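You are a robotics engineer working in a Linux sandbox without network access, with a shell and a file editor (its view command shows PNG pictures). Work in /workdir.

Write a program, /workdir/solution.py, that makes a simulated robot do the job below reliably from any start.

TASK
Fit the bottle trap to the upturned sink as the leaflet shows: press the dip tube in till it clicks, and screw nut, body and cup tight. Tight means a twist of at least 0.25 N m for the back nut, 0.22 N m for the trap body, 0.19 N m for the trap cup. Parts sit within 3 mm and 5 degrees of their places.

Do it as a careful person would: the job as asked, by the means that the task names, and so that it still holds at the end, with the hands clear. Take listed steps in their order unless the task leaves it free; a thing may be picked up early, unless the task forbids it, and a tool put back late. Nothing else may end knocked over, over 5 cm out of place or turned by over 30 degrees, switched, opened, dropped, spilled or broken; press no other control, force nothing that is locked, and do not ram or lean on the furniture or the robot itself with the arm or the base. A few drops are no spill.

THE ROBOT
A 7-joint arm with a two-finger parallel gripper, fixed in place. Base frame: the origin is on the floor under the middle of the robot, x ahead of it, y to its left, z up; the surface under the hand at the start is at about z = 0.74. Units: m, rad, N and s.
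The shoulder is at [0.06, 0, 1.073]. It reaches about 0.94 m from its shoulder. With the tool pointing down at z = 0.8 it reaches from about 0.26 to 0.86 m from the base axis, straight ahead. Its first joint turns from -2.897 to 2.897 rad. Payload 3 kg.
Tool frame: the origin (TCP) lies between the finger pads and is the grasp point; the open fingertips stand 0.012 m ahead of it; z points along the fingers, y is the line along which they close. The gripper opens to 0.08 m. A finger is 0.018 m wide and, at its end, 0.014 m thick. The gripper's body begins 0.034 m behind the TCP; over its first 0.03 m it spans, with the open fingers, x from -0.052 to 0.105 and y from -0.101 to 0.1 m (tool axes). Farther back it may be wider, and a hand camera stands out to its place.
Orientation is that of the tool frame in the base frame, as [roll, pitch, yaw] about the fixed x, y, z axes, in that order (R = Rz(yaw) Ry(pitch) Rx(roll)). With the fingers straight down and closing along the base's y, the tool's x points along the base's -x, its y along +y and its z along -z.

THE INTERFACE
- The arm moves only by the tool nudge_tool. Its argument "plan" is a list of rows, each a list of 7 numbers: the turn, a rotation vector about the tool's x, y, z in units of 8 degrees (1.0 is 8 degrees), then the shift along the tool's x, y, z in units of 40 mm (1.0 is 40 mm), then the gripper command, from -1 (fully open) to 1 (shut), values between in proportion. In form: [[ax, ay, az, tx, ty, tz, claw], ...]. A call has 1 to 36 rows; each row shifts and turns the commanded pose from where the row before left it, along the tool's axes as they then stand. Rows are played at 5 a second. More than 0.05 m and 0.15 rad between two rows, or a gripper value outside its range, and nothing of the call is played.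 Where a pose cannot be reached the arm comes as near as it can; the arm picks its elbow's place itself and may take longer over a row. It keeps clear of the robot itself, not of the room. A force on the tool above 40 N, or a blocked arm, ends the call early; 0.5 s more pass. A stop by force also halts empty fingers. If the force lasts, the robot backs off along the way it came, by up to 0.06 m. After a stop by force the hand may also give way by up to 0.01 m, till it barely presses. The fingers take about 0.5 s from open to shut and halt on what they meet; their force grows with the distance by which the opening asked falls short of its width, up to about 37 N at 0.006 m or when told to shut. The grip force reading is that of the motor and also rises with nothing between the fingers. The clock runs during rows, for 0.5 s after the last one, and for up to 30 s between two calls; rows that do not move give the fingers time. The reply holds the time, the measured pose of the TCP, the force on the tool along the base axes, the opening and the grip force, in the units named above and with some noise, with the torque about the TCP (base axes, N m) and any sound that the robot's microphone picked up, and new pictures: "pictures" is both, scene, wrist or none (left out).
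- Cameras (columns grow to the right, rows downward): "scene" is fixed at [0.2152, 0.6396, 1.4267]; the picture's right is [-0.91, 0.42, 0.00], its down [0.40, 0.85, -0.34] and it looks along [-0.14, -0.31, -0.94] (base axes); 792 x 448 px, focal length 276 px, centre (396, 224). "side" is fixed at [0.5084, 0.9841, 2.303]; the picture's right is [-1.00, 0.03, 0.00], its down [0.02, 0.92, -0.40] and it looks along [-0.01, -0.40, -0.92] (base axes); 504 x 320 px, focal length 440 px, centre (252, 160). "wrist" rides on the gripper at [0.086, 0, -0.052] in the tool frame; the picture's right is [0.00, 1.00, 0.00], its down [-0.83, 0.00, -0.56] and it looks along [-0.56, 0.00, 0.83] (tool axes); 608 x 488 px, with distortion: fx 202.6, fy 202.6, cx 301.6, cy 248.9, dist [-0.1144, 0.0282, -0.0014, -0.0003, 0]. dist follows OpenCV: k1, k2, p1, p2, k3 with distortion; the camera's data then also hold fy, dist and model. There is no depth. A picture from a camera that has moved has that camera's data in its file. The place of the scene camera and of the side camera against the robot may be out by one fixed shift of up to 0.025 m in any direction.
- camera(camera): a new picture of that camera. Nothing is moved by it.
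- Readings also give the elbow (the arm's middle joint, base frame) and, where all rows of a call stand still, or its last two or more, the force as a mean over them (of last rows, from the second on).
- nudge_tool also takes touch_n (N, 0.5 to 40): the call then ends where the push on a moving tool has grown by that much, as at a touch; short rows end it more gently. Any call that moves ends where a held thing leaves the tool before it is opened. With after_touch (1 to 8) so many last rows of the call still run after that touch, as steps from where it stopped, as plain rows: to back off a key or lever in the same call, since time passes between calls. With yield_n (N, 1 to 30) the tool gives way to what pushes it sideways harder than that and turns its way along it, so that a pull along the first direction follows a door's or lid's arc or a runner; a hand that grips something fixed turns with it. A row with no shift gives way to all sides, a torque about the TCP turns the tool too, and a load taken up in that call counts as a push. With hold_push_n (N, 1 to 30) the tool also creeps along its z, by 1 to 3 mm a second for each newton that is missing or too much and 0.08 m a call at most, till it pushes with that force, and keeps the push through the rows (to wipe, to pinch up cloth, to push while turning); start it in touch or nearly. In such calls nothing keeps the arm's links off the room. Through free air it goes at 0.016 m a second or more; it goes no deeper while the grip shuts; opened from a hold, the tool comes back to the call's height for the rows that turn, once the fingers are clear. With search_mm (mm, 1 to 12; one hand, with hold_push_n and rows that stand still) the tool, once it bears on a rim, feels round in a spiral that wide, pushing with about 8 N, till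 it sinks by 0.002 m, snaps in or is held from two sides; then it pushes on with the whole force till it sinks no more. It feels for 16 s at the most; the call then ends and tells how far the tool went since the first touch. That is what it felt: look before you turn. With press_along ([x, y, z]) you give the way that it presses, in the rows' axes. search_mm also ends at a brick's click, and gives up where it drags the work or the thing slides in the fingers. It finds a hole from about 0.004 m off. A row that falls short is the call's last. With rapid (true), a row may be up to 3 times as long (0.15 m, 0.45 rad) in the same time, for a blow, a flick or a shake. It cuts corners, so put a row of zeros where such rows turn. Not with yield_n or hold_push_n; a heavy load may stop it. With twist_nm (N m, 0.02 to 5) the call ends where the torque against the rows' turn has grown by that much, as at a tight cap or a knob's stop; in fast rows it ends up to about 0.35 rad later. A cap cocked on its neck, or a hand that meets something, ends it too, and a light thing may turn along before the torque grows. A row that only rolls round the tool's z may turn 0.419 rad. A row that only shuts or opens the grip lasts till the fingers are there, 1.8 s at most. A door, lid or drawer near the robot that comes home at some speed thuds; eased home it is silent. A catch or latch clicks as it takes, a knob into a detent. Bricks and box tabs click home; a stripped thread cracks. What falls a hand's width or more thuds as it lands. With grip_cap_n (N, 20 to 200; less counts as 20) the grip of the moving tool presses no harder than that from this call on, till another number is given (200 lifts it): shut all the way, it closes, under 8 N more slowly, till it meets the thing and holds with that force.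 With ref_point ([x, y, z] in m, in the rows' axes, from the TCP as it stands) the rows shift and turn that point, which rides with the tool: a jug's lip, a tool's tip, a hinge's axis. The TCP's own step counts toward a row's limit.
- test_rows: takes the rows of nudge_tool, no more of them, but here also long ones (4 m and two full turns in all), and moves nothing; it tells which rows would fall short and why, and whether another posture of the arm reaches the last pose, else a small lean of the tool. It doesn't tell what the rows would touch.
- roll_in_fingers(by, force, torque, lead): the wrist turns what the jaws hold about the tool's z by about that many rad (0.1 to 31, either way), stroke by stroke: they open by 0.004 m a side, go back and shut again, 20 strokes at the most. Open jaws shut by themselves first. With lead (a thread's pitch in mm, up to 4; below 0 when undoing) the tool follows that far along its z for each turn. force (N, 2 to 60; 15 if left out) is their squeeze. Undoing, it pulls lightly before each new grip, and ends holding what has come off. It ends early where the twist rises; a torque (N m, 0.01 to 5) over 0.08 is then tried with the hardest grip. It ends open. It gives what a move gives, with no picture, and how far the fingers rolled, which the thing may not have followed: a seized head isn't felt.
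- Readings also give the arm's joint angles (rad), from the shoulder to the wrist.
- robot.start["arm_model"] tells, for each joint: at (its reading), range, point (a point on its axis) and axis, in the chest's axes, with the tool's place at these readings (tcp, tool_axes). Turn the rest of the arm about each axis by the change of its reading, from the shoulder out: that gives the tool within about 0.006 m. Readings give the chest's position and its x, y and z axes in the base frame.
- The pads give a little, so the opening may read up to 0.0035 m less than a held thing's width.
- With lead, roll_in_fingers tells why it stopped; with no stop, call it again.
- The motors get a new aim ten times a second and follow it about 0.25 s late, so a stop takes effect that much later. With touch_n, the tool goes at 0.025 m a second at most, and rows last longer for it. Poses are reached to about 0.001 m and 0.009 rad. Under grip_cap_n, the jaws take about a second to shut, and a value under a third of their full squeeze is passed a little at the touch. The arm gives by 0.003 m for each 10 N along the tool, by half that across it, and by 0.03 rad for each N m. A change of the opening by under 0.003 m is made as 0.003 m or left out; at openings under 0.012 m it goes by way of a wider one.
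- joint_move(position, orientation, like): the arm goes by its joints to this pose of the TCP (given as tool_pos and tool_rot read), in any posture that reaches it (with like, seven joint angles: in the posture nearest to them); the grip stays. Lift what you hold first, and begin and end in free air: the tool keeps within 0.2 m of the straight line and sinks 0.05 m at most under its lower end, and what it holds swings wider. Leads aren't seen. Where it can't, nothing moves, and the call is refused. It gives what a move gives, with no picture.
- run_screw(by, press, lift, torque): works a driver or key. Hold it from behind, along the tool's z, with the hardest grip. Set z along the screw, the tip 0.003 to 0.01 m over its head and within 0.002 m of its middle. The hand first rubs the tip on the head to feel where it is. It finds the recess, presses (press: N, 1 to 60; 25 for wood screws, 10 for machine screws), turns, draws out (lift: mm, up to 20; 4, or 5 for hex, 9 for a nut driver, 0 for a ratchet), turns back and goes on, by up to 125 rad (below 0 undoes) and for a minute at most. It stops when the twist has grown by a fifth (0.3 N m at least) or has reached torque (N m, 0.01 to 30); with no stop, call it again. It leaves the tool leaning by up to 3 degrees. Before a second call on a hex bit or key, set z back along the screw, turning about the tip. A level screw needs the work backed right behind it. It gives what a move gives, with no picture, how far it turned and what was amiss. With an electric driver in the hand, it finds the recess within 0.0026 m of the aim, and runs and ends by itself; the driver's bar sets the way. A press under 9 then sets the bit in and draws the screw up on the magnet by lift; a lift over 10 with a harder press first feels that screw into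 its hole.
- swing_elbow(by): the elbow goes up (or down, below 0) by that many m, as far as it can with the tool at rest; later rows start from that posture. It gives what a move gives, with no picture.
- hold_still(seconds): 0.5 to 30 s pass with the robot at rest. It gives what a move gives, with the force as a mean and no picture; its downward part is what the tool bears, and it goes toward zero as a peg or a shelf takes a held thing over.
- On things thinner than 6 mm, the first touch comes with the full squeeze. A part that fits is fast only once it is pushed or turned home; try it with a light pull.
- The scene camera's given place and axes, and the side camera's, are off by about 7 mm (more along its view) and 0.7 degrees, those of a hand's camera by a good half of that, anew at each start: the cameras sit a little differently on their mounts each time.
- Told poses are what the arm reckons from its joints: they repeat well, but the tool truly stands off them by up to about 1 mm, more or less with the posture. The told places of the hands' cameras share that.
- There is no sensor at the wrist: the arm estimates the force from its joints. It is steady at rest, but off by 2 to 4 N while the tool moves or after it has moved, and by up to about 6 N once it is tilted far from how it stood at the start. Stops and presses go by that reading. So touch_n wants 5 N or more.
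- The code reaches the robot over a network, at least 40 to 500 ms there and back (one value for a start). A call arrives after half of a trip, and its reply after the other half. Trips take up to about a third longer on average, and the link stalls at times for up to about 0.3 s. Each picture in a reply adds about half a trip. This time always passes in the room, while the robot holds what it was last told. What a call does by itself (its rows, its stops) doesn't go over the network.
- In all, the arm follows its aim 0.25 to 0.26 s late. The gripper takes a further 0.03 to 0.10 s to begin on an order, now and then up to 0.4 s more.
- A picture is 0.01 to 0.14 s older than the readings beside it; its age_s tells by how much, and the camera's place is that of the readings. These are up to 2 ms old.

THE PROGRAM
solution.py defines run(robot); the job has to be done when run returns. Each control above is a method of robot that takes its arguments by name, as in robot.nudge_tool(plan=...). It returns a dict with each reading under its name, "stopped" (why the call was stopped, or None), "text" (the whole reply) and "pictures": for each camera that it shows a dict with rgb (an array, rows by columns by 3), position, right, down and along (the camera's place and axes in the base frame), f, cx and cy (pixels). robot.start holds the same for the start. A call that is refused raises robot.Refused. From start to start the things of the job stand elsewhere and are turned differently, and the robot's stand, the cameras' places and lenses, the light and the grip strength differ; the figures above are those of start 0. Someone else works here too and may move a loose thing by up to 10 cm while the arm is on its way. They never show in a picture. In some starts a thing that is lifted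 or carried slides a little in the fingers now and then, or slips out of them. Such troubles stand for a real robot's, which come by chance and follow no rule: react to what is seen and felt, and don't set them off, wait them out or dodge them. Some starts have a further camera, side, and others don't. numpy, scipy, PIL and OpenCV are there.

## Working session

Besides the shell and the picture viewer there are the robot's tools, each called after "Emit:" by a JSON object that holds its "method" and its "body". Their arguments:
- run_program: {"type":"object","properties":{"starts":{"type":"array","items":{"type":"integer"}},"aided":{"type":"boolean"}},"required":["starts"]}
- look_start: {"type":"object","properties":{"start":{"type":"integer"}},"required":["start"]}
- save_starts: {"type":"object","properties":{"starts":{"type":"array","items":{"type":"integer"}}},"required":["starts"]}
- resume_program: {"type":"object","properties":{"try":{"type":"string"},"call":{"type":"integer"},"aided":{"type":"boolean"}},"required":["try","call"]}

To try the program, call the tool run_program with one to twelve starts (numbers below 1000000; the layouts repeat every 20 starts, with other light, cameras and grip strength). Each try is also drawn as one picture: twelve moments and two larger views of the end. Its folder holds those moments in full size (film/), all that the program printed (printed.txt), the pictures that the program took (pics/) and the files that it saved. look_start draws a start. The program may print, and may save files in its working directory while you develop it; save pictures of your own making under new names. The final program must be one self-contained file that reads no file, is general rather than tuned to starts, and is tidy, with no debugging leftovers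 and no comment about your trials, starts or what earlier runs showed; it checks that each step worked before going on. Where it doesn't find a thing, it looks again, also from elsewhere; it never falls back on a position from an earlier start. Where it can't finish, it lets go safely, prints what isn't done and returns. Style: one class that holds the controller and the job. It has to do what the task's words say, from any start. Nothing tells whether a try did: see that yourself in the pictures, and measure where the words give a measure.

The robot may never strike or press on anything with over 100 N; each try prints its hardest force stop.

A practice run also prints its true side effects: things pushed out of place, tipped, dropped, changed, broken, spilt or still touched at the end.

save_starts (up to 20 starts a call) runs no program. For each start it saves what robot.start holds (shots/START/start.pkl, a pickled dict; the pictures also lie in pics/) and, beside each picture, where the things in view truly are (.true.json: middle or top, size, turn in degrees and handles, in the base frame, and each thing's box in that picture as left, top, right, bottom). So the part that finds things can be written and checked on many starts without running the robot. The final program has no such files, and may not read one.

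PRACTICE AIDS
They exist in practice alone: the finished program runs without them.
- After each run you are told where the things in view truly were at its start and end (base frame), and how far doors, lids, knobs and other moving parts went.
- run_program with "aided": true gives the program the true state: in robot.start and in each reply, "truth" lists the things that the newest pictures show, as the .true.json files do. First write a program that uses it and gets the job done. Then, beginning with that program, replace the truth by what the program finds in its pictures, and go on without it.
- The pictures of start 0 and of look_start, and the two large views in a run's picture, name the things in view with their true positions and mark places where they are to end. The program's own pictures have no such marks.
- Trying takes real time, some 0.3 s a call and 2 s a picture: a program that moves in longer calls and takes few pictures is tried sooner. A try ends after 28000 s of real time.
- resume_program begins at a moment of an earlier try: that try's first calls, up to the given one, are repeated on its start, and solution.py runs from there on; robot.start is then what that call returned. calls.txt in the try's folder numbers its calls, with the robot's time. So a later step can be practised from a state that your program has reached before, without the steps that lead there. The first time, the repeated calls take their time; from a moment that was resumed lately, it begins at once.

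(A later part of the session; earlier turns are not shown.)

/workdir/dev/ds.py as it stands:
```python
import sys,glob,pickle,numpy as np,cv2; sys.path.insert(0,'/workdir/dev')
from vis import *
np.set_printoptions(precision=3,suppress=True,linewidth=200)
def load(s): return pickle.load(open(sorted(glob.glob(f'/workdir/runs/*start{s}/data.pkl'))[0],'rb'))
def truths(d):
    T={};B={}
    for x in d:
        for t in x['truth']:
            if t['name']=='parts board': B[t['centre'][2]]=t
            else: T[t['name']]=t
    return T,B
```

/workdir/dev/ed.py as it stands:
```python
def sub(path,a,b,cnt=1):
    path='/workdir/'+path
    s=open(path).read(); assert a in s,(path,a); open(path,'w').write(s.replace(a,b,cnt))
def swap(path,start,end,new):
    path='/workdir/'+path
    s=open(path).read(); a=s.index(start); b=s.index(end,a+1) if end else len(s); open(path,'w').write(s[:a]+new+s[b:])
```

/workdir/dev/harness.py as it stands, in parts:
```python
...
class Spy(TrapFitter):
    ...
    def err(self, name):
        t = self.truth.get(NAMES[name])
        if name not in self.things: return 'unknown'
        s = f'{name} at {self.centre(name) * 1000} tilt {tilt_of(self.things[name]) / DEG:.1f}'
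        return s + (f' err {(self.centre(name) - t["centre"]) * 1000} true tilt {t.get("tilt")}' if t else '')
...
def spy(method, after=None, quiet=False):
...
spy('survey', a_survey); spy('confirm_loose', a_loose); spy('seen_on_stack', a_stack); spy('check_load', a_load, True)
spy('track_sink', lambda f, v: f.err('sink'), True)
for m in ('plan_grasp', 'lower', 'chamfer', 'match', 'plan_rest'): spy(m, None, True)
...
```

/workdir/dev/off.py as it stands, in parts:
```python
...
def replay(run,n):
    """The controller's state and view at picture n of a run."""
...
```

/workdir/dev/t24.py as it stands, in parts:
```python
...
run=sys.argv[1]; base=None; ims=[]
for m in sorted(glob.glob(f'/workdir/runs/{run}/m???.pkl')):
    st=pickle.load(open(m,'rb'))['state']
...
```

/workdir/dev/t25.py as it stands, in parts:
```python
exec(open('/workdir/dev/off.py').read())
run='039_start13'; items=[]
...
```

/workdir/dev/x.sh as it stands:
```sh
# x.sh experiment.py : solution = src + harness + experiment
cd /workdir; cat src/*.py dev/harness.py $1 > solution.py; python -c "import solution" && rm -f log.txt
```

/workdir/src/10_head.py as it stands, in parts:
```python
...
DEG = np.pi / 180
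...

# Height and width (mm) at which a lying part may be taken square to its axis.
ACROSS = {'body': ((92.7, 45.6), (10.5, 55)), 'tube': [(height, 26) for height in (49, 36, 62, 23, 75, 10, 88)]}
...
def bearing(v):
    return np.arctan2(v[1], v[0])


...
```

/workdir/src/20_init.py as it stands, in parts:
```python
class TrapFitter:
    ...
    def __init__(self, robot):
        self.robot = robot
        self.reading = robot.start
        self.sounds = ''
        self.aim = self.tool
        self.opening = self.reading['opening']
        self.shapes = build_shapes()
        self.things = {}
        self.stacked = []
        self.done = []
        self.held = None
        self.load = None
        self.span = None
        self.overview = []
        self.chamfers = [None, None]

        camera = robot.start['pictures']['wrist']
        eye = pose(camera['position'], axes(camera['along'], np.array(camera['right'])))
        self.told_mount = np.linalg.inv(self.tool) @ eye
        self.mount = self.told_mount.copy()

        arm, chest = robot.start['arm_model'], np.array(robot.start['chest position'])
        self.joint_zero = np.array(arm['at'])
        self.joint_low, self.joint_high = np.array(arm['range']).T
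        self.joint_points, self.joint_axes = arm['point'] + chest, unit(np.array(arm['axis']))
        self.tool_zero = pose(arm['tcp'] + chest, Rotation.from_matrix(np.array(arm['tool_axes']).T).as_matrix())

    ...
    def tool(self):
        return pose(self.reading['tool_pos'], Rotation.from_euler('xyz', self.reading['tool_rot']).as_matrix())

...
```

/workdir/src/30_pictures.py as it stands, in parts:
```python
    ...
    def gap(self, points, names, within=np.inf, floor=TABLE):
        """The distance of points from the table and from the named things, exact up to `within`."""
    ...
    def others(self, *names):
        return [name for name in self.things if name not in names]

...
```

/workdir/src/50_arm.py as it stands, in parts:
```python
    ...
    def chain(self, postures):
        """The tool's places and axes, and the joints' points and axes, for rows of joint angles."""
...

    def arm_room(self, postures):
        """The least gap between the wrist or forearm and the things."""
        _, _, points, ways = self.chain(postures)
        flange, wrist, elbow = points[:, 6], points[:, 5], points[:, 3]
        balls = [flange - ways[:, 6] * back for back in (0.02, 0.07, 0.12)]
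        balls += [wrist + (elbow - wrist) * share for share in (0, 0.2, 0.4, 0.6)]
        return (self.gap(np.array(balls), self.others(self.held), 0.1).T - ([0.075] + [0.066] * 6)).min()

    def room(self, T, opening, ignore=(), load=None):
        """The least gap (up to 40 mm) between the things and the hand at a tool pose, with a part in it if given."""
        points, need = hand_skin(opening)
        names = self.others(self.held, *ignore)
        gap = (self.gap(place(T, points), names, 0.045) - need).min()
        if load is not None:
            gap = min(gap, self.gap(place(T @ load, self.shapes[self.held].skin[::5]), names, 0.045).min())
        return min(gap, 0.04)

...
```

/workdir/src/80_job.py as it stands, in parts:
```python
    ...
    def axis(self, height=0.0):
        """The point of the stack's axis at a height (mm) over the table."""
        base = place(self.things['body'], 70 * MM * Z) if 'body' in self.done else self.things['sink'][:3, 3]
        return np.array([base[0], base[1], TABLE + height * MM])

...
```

View /workdir/runs/040_start4/film.png

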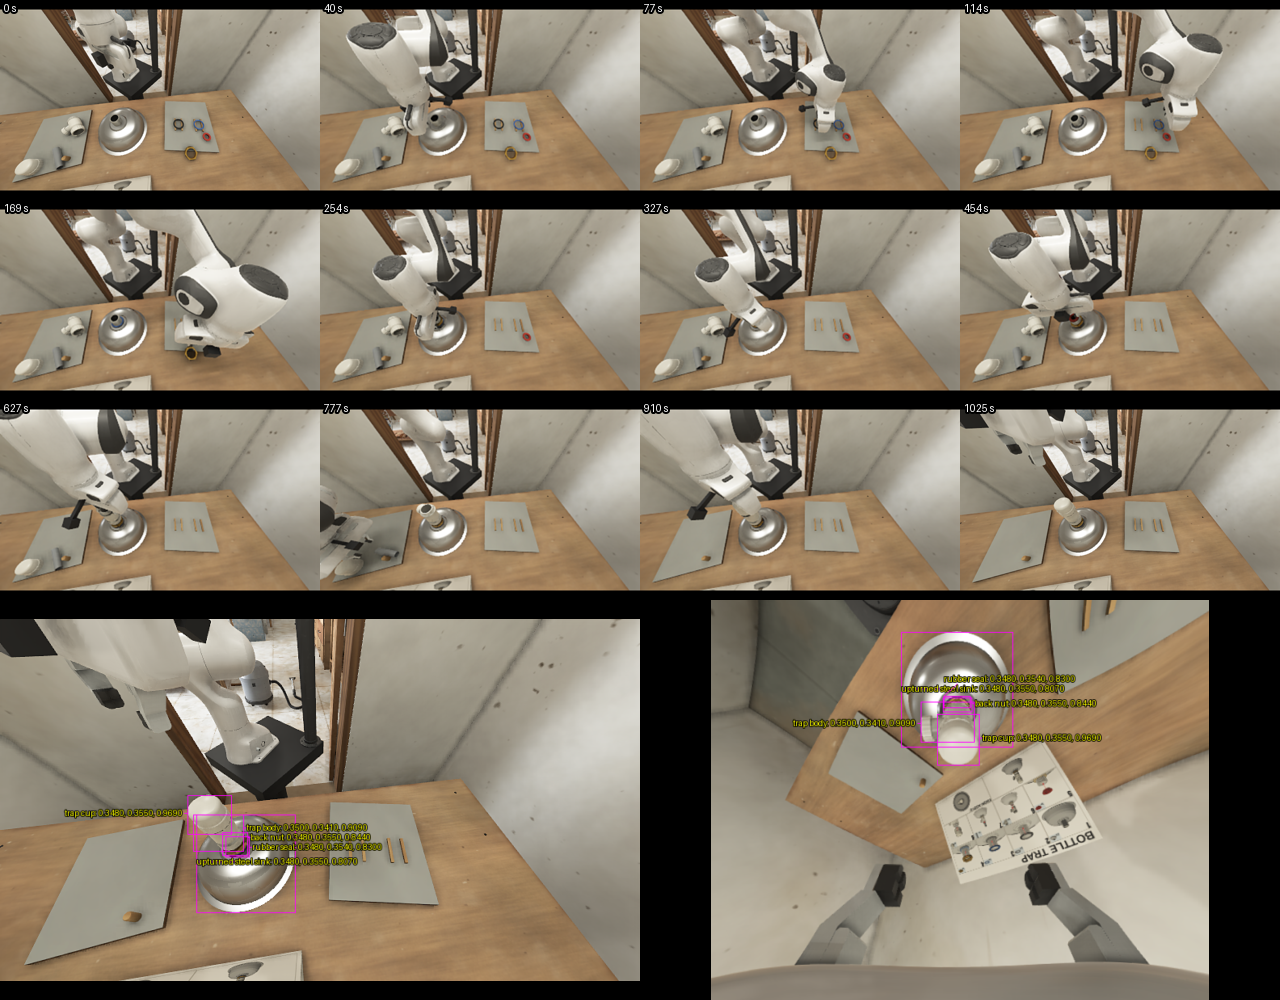

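```bash
cd /workdir; cat > dev/t26.py <<'EOF'
exec(open('/workdir/dev/off.py').read())
run='040_start4'
for m in sorted(glob.glob(f'/workdir/runs/{run}/m???.pkl')):
    d=pickle.load(open(m,'rb'))
    if d['call'] in (331,336):
        f,v=replay(run,int(m[-7:-4])); q=f.joints; p,R,pts,ways=f.chain(q[None])
        print(d['call'],'q',q,'tool',p[0],f.tool[:3,3],'z',f.tool[:3,2]); print(np.hstack([pts[0],ways[0]]).round(3)); print('room',f.arm_room(q[None]))
        for n,T in f.things.items(): print(n,T[:3,3].round(3),round(bearing(T[:3,0])/DEG))
        flange, wrist, elbow = pts[0, 6], pts[0, 5], pts[0, 3]
        balls = [flange - ways[0, 6] * back for back in (0.02, 0.07, 0.12)]+[wrist + (elbow - wrist) * share for share in (0, 0.2, 0.4, 0.6)]
        for n in ('leaflet','body','sink','cup'): print(n,f.gap(np.array(balls),[n],1,-1).round(3))
st=pickle.load(open('/workdir/shots/4/start.pkl','rb')); print(st['arm_model']); print(st['text'])
EOF
python dev/t26.py; ls runs/040_start4/film runs/040_start2/film
```

```text
331 q [ 0.66  0.55 -0.04  2.05 -0.66  0.76 -0.85] tool [0.55 0.28 0.8 ] [0.55 0.28 0.8 ] z [ 0.19 -0.41 -0.89]
[[ 0.06  0.    1.07  0.    0.    1.  ]
 [ 0.06  0.    1.07 -0.61  0.79  0.  ]
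 [ 0.19  0.1   1.34  0.41  0.32  0.85]
 [ 0.25  0.14  1.3  -0.58  0.81 -0.02]
 [ 0.47  0.29  1.01  0.43  0.29 -0.85]
 [ 0.47  0.29  1.01 -0.88  0.33 -0.34]
 [ 0.53  0.32  0.89  0.18 -0.41 -0.89]]
room 0.010616879176947355
sink [0.35 0.35 0.74] 0
ring board [0.1  0.62 0.74] -55
peg board [0.58 0.14 0.74] -38
leaflet [0.63 0.53 0.74] -45
body [0.35 0.35 0.86] -76
cup [0.69 0.19 0.75] -1
tube [0.68 0.24 0.89] 107
nut [0.35 0.35 0.84] 34
washer [0.35 0.35 0.83] 0
seal [0.35 0.35 0.83] -1
gasket [0.35 0.35 0.87] 0
leaflet [0.19 0.2  0.22 0.3  0.37 0.45 0.52]
body [0.15 0.14 0.14 0.12 0.15 0.2  0.26]
sink [0.09 0.09 0.13 0.14 0.2  0.26 0.31]
cup [0.22 0.26 0.3  0.3  0.36 0.43 0.5 ]
336 q [ 0.66  0.55 -0.04  2.05 -0.67  0.75 -0.84] tool [0.55 0.28 0.8 ] [0.55 0.28 0.8 ] z [ 0.19 -0.41 -0.89]
[[ 0.06  0.    1.07  0.    0.    1.  ]
 [ 0.06  0.    1.07 -0.61  0.79  0.  ]
 [ 0.19  0.1   1.34  0.41  0.32  0.85]
 [ 0.25  0.14  1.3  -0.58  0.81 -0.02]
 [ 0.47  0.29  1.01  0.43  0.28 -0.86]
 [ 0.47  0.29  1.01 -0.88  0.32 -0.34]
 [ 0.53  0.32  0.89  0.19 -0.41 -0.89]]
room 0.010616879176947355
sink [0.35 0.35 0.74] 0
ring board [0.1  0.62 0.74] -55
peg board [0.58 0.14 0.74] -38
leaflet [0.63 0.53 0.74] -45
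body [0.35 0.35 0.86] -76
cup [0.69 0.19 0.75] -1
tube [0.55 0.29 0.8 ] 25
nut [0.35 0.35 0.84] 34
washer [0.35 0.35 0.83] 0
seal [0.35 0.35 0.83] -1
gasket [0.35 0.35 0.87] 0
leaflet [0.19 0.21 0.22 0.3  0.37 0.45 0.52]
body [0.15 0.14 0.14 0.12 0.15 0.2  0.26]
sink [0.09 0.09 0.13 0.14 0.2  0.25 0.31]
cup [0.22 0.26 0.3  0.3  0.36 0.43 0.5 ]
{'at': [1.07792, -0.58364, 0.00454, 2.72917, 0.00314, 0.99606, 1.07984], 'range': [[-2.86234, 2.86234], [-1.72788, 1.72788], [-2.86234, 2.86234], [0.10472, 3.03687], [-2.86234, 2.86234], [-0.57596, 3.12414], [-3.64774, 2.07694]], 'point': [[0.06, 0.0, 0.0], [0.06, 0.0, 0.0], [-0.0224, -0.1534, 0.2637], [0.0099, -0.0926, 0.3092], [0.1827, 0.2314, 0.1696], [0.1827, 0.2314, 0.1696], [0.2241, 0.309, 0.0626]], 'axis': [[0.0, 0.0, 1.0], [-0.881, 0.4732, 0.0], [-0.2607, -0.4854, 0.8345], [-0.8827, 0.4699, -0.0025], [0.3955, 0.7402, -0.5437], [-0.882, 0.4713, 0.0001], [-0.0002, -0.0001, -1.0]], 'slides': [False, False, False, False, False, False, False], 'tcp': [0.2241, 0.3089, -0.0374], 'tool_axes': [[-1.0, -0.0001, 0.0002], [-0.0001, 1.0, -0.0001], [-0.0002, -0.0001, -1.0]]}
clock: 0.0
tool_pos: [0.2241, 0.3089, 1.0357]
tool_rot: [-3.141, 0.0, -3.141]
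wrist_force: [0.0, 0.0, 0.0]
ft_torque: [0.0, 0.0, 0.0]
opening: 0.08
grip_force: 0.0
joint angles: [1.079, -0.583, 0.005, 2.73, 0.003, 0.997, 1.08]
elbow: [0.0098, -0.0931, 1.3819]
chest position: [0.0001, 0.0001, 1.0729]
chest axes: [[1.0, 0.0, 0.0], [0.0, 1.0, 0.0], [0.0, 0.0, 1.0]]
runs/040_start2/film:
00_0s.png
01_37s.png
02_69s.png
03_105s.png
04_154s.png
05_201s.png
06_302s.png
07_375s.png
08_527s.png
09_729s.png
10_811s.png
11_921s.png

runs/040_start4/film:
00_0s.png
01_40s.png
02_77s.png
03_114s.png
04_169s.png
05_254s.png
06_327s.png
07_454s.png
08_627s.png
09_777s.png
10_910s.png
11_1025s.png
```

```bash
cd /workdir; grep -l 'left the tool' runs/*/log.txt runs/*/printed.txt 2>/dev/null; grep -h '\] *\. .*left the tool' runs/*/log.txt | cut -c1-200; echo; for r in runs/03[0-9]_*/ runs/04*/; do [ -f $r/log.txt ] && echo $r picks $(grep -c '> pick' $r/log.txt); done; awk '/^\[169 /{p=1} /> install body/{p=0} p' runs/040_start4/log.txt | grep -v '\] *\. ' | cut -c1-200 | head -30; python - <<'EOF'
import pickle,glob
for run in ('040_start2','040_start4','039_start13','038_start1','038_start3'):
    for m in sorted(glob.glob(f'/workdir/runs/{run}/m???.pkl')):
        d=pickle.load(open(m,'rb'))
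        if d['state']['held']=='tube': print(run,d['reading']['grip_force'],d['reading']['opening']); break
EOF
```

```text
runs/034_start13/log.txt
runs/035_start13/log.txt
runs/038_start2/log.txt
runs/040_start2/log.txt
runs/040_start4/log.txt
runs/007_start13/printed.txt
runs/034_start13/printed.txt
runs/035_start13/printed.txt
runs/038_start2/printed.txt
runs/040_start2/printed.txt
runs/040_start4/printed.txt
[277 498s]        . nudge 4  p [440.8 224.7 897.3] e [0. 0. 0.] F [-0.5  0.4  0.8] tz -0.12 op 30.1 j7 -2.26 stopped in row 3: the held thing left the tool; the commanded pose is now the measured one 
[40 77s]    . nudge 1 {'pictures': 'wrist'} p [155.3 462.8 808.7] e [0. 0. 0.] F [-0.5  0.5  1. ] tz -0.13 op 30.1 j7 0.13 stopped in row 1: the held thing left the tool; the commanded pose is now the
[43 89s]    . joint 0  p [627.   61.5 884.9] e [0. 0. 0.] F [0.1 0.2 0.8] tz 0.09 op 0.0 j7 -2.27 stopped: the held thing left the tool; the commanded pose is now the measured one 
[373 734s]        . joint 0  p [571.6 338.7 827.7] e [0. 0. 0.] F [ 0.6  0.  -0.6] tz 0.17 op 0.0 j7 -1.60 stopped: the held thing left the tool; the commanded pose is now the measured one 
[394 768s]        . nudge 7  p [627.4 387.4 996.7] e [0. 0. 0.] F [1.9 1.7 0.3] tz 0.07 op 0.0 j7 -3.05 heard: thud | stopped in row 4: the held thing left the tool; the commanded pose is now the meas
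[163 376s]        . joint 0  p [344.2 448.5 916.7] e [0. 0. 0.] F [4.7 0.3 0.6] tz -0.10 op 0.0 j7 0.08 stopped: the held thing left the tool; the commanded pose is now the measured one 

runs/030_start13/ picks 5
runs/031_start13/ picks 0
runs/032_start13/ picks 0
runs/033_start13/ picks 0
runs/034_start13/ picks 10
runs/034_start2/ picks 2
runs/035_start13/ picks 9
runs/036_start13/ picks 0
runs/037_start13/ picks 14
runs/038_start1/ picks 2
runs/038_start2/ picks 2
runs/038_start3/ picks 2
runs/038_start4/ picks 0
runs/038_start5/ picks 2
runs/038_start7/ picks 2
runs/038_start8/ picks 2
runs/038_start9/ picks 2
runs/039_start13/ picks 2
runs/040_start2/ picks 17
runs/040_start4/ picks 10
[169 386s]          < match gasket = [0.000,[125.8 733.4 797. ]]  (1s)
[169 386s]        < confirm_loose = False gasket at [121.5 732.8 796.9] tilt 0.2 err [-271.5  234.8   51.9] true tilt 0 (5s)
[173 393s]        < match gasket = [0.445,[376.9 501.9 747.1]]  (0s)
[173 393s]        > confirm_loose gasket [377.9 503.8 752.2]
[177 401s]          < match gasket = [0.949,[393.1 498.1 739.8]]  (1s)
[177 401s]        < confirm_loose = True gasket at [393.1 498.  745.5] tilt 0.0 err [ 0.1 -0.   0.5] true tilt 0 (5s)
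[177 401s]      < locate = None  (15s)
[177 401s]      < plan_grasp gasket = plan(cost 1.5 slant 10 h 17 op 56 skew 0)  (1s)
[177 401s]      > pick gasket plan(cost 1.5 slant 10 h 17 op 56 skew 0)
[186 420s]        < check_load view = None gasket at [393.3 498.1 785.5] tilt 0.2 err [0.3 0.1 0.5] true tilt 1 load [ 2.3  0.  17. ] axis [-17.4  -0.  -98.5] (0s)
[186 420s]      < pick = None  (13s)
[186 420s]    < fetch = None  (29s)
[186 420s]    > set_on gasket
[186 420s]      > hover gasket
[189 428s]        < check_load view = None gasket at [347.5 353.7 909.3] tilt 0.0 err [-0.5 -0.3  0.3] true tilt 1 load [ 2.4  0.  17. ] axis [-17.4  -0.  -98.5] (0s)
[189 428s]        < track_sink [view] = True sink at [347.4 353.3 807. ] tilt 0.0 err [ 0.4  0.3 -0. ] true tilt 0 (0s)
[191 431s]        < check_load view = None gasket at [347.7 353.7 887.9] tilt 0.0 err [-0.3 -0.3 -0.1] true tilt 1 load [ 2.3  0.  17. ] axis [-17.3  -0.  -98.5] (0s)
[191 431s]        < track_sink [view] = True sink at [347.4 352.8 807. ] tilt 0.0 err [ 0.4 -0.2 -0. ] true tilt 0 (0s)
[191 431s]      < hover = arr  (13s)
[193 435s]      < lower 132.000 = 132.468  (2s)
[196 439s]    < set_on = None  (22s)
[196 439s]    > inspect gasket
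[196 439s]      > seen_on_stack gasket
[200 446s]        < track_sink [view,view] = True sink at [347.7 353.3 807. ] tilt 0.0 err [ 0.7  0.3 -0. ] true tilt 0 (0s)
[200 446s]      < seen_on_stack = True gasket at [348.  352.9 877.8] tilt 1.0 err [-0.  -0.1 -0.2] true tilt 1 sink at [347.7 353.3 807. ] tilt 0.0 err [ 0.7  0.3 -0. ] true tilt 0 (5s)
[200 446s]    < inspect = False  (5s)
[200 446s]    > press gasket
[200 446s]      > stand_over 153.333 0.024 0.793
[204 453s]        < track_sink [view] = True sink at [347.3 352.7 807. ] tilt 0.0 err [ 0.3 -0.3 -0. ] true tilt 0 (0s)
[205 454s]      < stand_over = None  (4s)
040_start2 26.0 0.0232
040_start4 27.0 0.0232
039_start13 27.3 0.023
038_start1 29.1 0.0233
038_start3 35.7 0.0247
```

```bash
cd /workdir; cp -r src dev/src_w7a; cat > dev/p1.py <<'EOF'
exec(open('/workdir/dev/ed.py').read())
# arm model
swap('src/50_arm.py',"    def arm_room(self, postures):","    def room(self",'''    def arm_room(self, postures):
        """The least gap between the wrist or forearm and the things."""
        _, R, points, ways = self.chain(postures)
        balls = [(points[:, 6] + R @ (x, 0, z), radius) for x, z, radius in WRIST_BALLS]
        balls += [(points[:, 5] + ways[:, 5] * aside - ways[:, 4] * back, radius)
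                  for aside, back, radius in FOREARM_BALLS]
        centres, radii = zip(*balls)
        return (self.gap(np.array(centres), self.others(self.held), 0.1).T - radii).min()

''')
sub('src/10_head.py',"# Height and width (mm) at which a lying part",'''# Balls that hold the wrist (tool x and z from the flange, radius) and the forearm (aside, back, radius).
WRIST_BALLS = ((0, -0.02, 0.066), (0, -0.07, 0.066), (0, -0.13, 0.07), (0.055, -0.025, 0.04), (-0.055, -0.025, 0.04))
FOREARM_BALLS = ((0, 0, 0.07), (0.045, 0, 0.07), (0.09, 0, 0.075), (0.085, 0.07, 0.065), (0.075, 0.13, 0.062),
                 (0.04, 0.19, 0.075), (0, 0.25, 0.075))

# Height and width (mm) at which a lying part''')
sub('dev/harness.py',"spy('track_sink', lambda f, v: f.err('sink'), True)","spy('track_stack', lambda f, v: f.err('sink') + ' axis %s' % (f.axis() * 1000), True)")
EOF
python dev/p1.py; python dev/t26.py | grep room; cat dev/t9.py; awk '/> install cup/{p=1} p' runs/040_start4/log.txt | cut -c1-200 | sed -n '20,60p'
```

```text
room -0.037672415245470985
room -0.03760046736910321
exec(open('/workdir/dev/off.py').read())
RES=pickle.load(open('/workdir/dev/res.pkl','rb'))
def describe(f,name,plan):
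    if not plan: return f'{name}: NONE'
    c,G,w,o=plan.cost,plan.grasp,plan.width,plan.opening; T=f.swivelled(f.things[name],G,plan.skew)@G
    sl=np.arccos(-G[2,2])/DEG*np.sign(G[2,0]+1e-9)
    return f'{name}: cost {c:.1f} slant {sl:.0f} h {G[2,3]*1000:.0f} op {o*1000:.0f} tooltilt {np.arccos(np.clip(-T[2,2],-1,1))/DEG:.0f} ytilt {np.arcsin(T[2,1])/DEG:.0f} r {np.hypot(*T[:2,3]):.2f} skew {plan.skew/DEG:.0f} back {np.hypot(*G[:2,3])*1000:.0f}'
def goto(f,T):
    q=f.posture(T)
    if q is None: print('   unreachable'); return
    lowest=min(f.tool[2,3],T[2,3])
    for h in np.arange(lowest,1.25,0.03):
        if f.route(T,q,h): break
    else: print('   NO ROUTE')
    if abs(q[4])>1.7 or q[5]<-0.3: print('      q',q)
    f.reading=dict(f.reading,**{'tool_pos':T[:3,3],'tool_rot':Rotation.from_matrix(T[:3,:3]).as_euler('xyz'),'joint angles':q})
def take(f,name,plan):
    c,G,w,o=plan.cost,plan.grasp,plan.width,plan.opening; f.opening=o; keep=f.things[name]; TT=f.swivelled(keep,G,plan.skew); goto(f,TT@G@pose(-APPROACH*Z)); f.things[name]=TT
    f.held,f.load=name,np.linalg.inv(G); T=shifted(f.things[name]@G,0.04*Z); f.opening=GRIPS[name][1]*MM
    f.reading=dict(f.reading,opening=w,**{'tool_pos':T[:3,3],'tool_rot':Rotation.from_matrix(T[:3,:3]).as_euler('xyz')})
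def rest(f):
    g=f.plan_rest(); goto(f,shifted(g,0.03*Z)); f.things[f.held]=g@f.load; n=f.held; f.held=f.load=None
    print('     put',n,'at r %.2f tilt %.0f'%(np.hypot(*f.centre(n)[:2]),tilt_of(f.things[n])/DEG),'tooltilt %.0f'%(np.arccos(np.clip(-g[2,2],-1,1))/DEG))
for s in map(int,sys.argv[1:]):
    st=pickle.load(open(f'/workdir/shots/{s%20}/start.pkl','rb')); f=TrapFitter(SimpleNamespace(start=st)); r=RES[s]
    T,B=truths(load(s)); t=T['leaflet']
    f.things={k:r[k] for k in ('sink',)+BOARDS+PARTS}; f.things['leaflet']=pose([*t['centre'][:2],TABLE],turn(Z*t['yaw']*DEG))
    print('== start',s)
    for n in PARTS: f.note_pose(n,f.things[n])
    for name in PARTS:
        t0=time.time()
        try:
          for k in range(5):
            plan=f.plan_grasp(name,'fitting')
            if name=='tube' and k==0:
                print('  ',describe(f,name,plan)); f.flip_tube(); other=f.plan_grasp(name,'fitting'); print('   flipped',describe(f,name,other))
                if other and (not plan or other.cost<plan.cost): plan=other
                else: f.flip_tube()
                wrong=True
            if plan:
                print('  ',describe(f,name,plan),'%.1fs'%(time.time()-t0)); take(f,name,plan)
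                if name!='tube' or not wrong: break
                wrong=False; f.flip_tube()
            else:
                plan=name!='tube' and f.plan_grasp(name,'righting') or f.plan_grasp(name,'across'); print('   relocate',describe(f,name,plan),'%.1fs'%(time.time()-t0))
                if not plan: break
                take(f,name,plan)
            rest(f)
          if plan and f.held:
            R=f.fitting_turn(name); goto(f,pose(f.axis(HEIGHTS[name][0]+30),R)@np.linalg.inv(f.load))
        except RuntimeError as e: print('   ERR',name,e); R=np.eye(3)
        f.things[name]=pose(f.axis(HEIGHTS[name][2]),R); f.held=f.load=None; f.stacked.append(name); f.done.append(name)
[400 886s]        . nudge 1  p [693.  184.  789.5] e [ 0.2 -0.2  0.5] F [1.1 0.7 0.4] tz 0.25 op 54.8 j7 1.23 hardest press of base, trunk or arm so far: 41 N 
[401 888s]        . nudge 5  p [692.8 183.5 828.6] e [ 0.  -0.7 -0.4] F [ 0.6  0.2 -1.5] tz -0.30 op 54.8 j7 1.23 hardest press of base, trunk or arm so far: 41 N 
[402 889s]        . nudge 1 {'pictures': 'wrist'} p [692.9 183.5 828.5] e [ 0.1 -0.7 -0.5] F [ 0.8  0.2 -1.4] tz -0.30 op 54.8 j7 1.23  
[402 889s]        < check_load view = None cup at [692.8 183.8 817.6] tilt 0.1 err [ 0.8 -1.2 -0.4] true tilt 0 load [ 0.3  0.1 37.4] axis [   0.   -0. -100.] (0s)
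[402 889s]      < pick = None  (11s)
[402 889s]    < fetch = None  (17s)
[402 889s]    > set_on cup
[402 889s]      > hover cup
[403 892s]        . nudge 8  p [ 693.1  182.6 1067.8] e [ 0.2 -0.9 -0.7] F [ 0.3 -0.2 -0.8] tz -0.09 op 54.8 j7 1.26 hardest press of base, trunk or arm so far: 41 N 
[404 898s]        . joint 0  p [ 348.   353.9 1068.1] e [ 0.5 -0.2 -0.4] F [2.1 0.4 0.1] tz 0.10 op 54.8 j7 -2.29 hardest press of base, trunk or arm so far: 41 N 
[405 899s]        . nudge 2  p [ 347.4  353.7 1024.5] e [-0.1 -0.4  0.1] F [ 1.3 -0.4 -0.5] tz 0.13 op 54.8 j7 -2.29 hardest press of base, trunk or arm so far: 41 N 
[406 900s]        . nudge 1 {'pictures': 'wrist'} p [ 347.4  353.7 1025. ] e [-0.1 -0.4  0.6] F [ 1.  -0.5 -0.7] tz 0.13 op 54.8 j7 -2.29  
[406 900s]        < check_load view = None cup at [ 348.   353.6 1014.1] tilt 0.2 err [-1.  -0.4  0.1] true tilt 0 load [ 0.6  0.1 37.4] axis [   0.    0. -100.] (0s)
[407 902s]        . nudge 3  p [ 346.1  354.2 1003.9] e [0.1 0.1 0.5] F [ 0.8  1.5 -1.7] tz 0.04 op 54.8 j7 -2.29 hardest press of base, trunk or arm so far: 41 N 
[408 903s]        . nudge 1 {'pictures': 'wrist'} p [ 346.   354.  1003.7] e [ 0.  -0.1  0.3] F [ 0.8  1.7 -2.2] tz 0.05 op 54.8 j7 -2.29  
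[408 903s]        < check_load view = None cup at [346.7 353.9 992.8] tilt 0.2 err [-0.3 -0.1 -0.2] true tilt 0 load [ 0.7  0.1 37.4] axis [   0.    0. -100.] (0s)
[408 903s]      < hover = arr  (17s)
[409 905s]      . nudge 3  p [346.  354.2 997.3] e [ 0.1 -0.1 -0.1] F [ 1.   0.1 -0.9] tz 0.13 op 54.8 j7 -2.29 hardest press of base, trunk or arm so far: 41 N 
[410 908s]        . nudge 11 {'touch_n': 6} p [345.9 354.3 989.3] e [0. 0. 0.] F [-0.1  0.4 -1.9] tz 0.08 op 54.8 j7 -2.29 hardest press of base, trunk or arm so far: 41 N | stopped in row 10: the for
[410 908s]      < lower 209.500 = 211.914  (4s)
[410 908s]    < set_on = None  (23s)
[410 908s]    > screw cup
[411 910s]      . nudge 7 {'hold_push_n': 4} p [345.9 354.3 989.2] e [ 0.  0. -0.] F [-0.7 -0.9  3.6] tz 0.08 op 54.8 j7 -2.28 hardest press of base, trunk or arm so far: 41 N 
[412 912s]      . nudge 7 {'hold_push_n': 8} p [346.  354.4 989.2] e [ 0.1  0.1 -0. ] F [-1.6 -2.2  7.8] tz 0.07 op 54.8 j7 -2.28 hardest press of base, trunk or arm so far: 41 N 
[413 920s]      . nudge 34 {'hold_push_n': 14, 'twist_nm': 0.38} p [348.4 353.2 987.5] e [ 2.5 -1.1  0. ] F [ 3.5 -7.1 11.7] tz -0.03 op 54.4 j7 1.69 hardest press of base, trunk or arm so far: 41 N 
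[414 922s]      . nudge 7 {'hold_push_n': 2} p [348.3 353.2 987.5] e [ 2.4 -1.1  0. ] F [ 5.9 -4.4  0.4] tz -0.04 op 54.4 j7 1.68 hardest press of base, trunk or arm so far: 41 N 
[414 922s]      > regrip cup
[415 924s]        . nudge 1  p [348.4 353.2 987.6] e [ 2.5 -1.1  0.1] F [ 1.1 -0.9 -0.3] tz -0.05 op 72.4 j7 1.68 hardest press of base, trunk or arm so far: 41 N 
[416 927s]        . nudge 11  p [346.4 354.5 985.5] e [ 0.5  0.2 -2. ] F [0.1 0.2 0.3] tz -0.02 op 72.4 j7 -2.54 hardest press of base, trunk or arm so far: 41 N 
[417 928s]        . nudge 1  p [346.4 354.2 985.7] e [-0.2  0.1 -1.4] F [0.1 0.1 0.4] tz -0.01 op 72.4 j7 -2.54 hardest press of base, trunk or arm so far: 41 N 
[418 929s]        . nudge 1  p [346.6 353.9 985.5] e [ 0.  -0.2 -1.6] F [0.2 0.6 0.5] tz -0.06 op 55.2 j7 -2.54 hardest press of base, trunk or arm so far: 41 N 
[418 929s]      < regrip = None  (8s)
[419 939s]      . nudge 35 {'hold_push_n': 14, 'twist_nm': 0.38} p [348.1 353.6 983.5] e [ 1.5 -0.5  0. ] F [ 3. -5. 14.] tz 0.01 op 55.2 j7 1.59 hardest press of base, trunk or arm so far: 41 N 
[420 941s]      . nudge 7 {'hold_push_n': 2} p [348.  353.6 983.6] e [ 1.4 -0.5  0. ] F [ 4.7 -0.3  1.8] tz 0.00 op 55.2 j7 1.59 hardest press of base, trunk or arm so far: 41 N 
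[420 941s]      > regrip cup
[421 942s]        . nudge 1  p [346.6 353.8 982.4] e [ 0.  -0.3 -1.2] F [ 1.7  0.2 -0.4] tz 0.02 op 72.8 j7 1.59 hardest press of base, trunk or arm so far: 41 N 
[422 945s]        . nudge 11  p [346.7 354.1 982.1] e [ 0.1 -0.  -1.5] F [ 1.1  0.3 -0.6] tz 0.02 op 72.8 j7 -2.57 hardest press of base, trunk or arm so far: 41 N 
[423 946s]        . nudge 1  p [346.4 353.7 983.4] e [-0.2 -0.4 -1.8] F [ 0.6 -0.1 -0.9] tz -0.08 op 72.8 j7 -2.56 hardest press of base, trunk or arm so far: 41 N 
[424 948s]        . nudge 1  p [346.4 353.8 983.3] e [-0.2 -0.3 -1.9] F [ 0.9  0.  -0.7] tz -0.09 op 55.2 j7 -2.56 hardest press of base, trunk or arm so far: 41 N 
[424 948s]      < regrip = None  (6s)
[425 958s]      . nudge 35 {'hold_push_n': 14, 'twist_nm': 0.38} p [348.1 353.9 981.1] e [ 1.5 -0.2  0. ] F [ 1.2 -3.9 15.1] tz -0.03 op 55.2 j7 1.58 hardest press of base, trunk or arm so far: 41 N 
```

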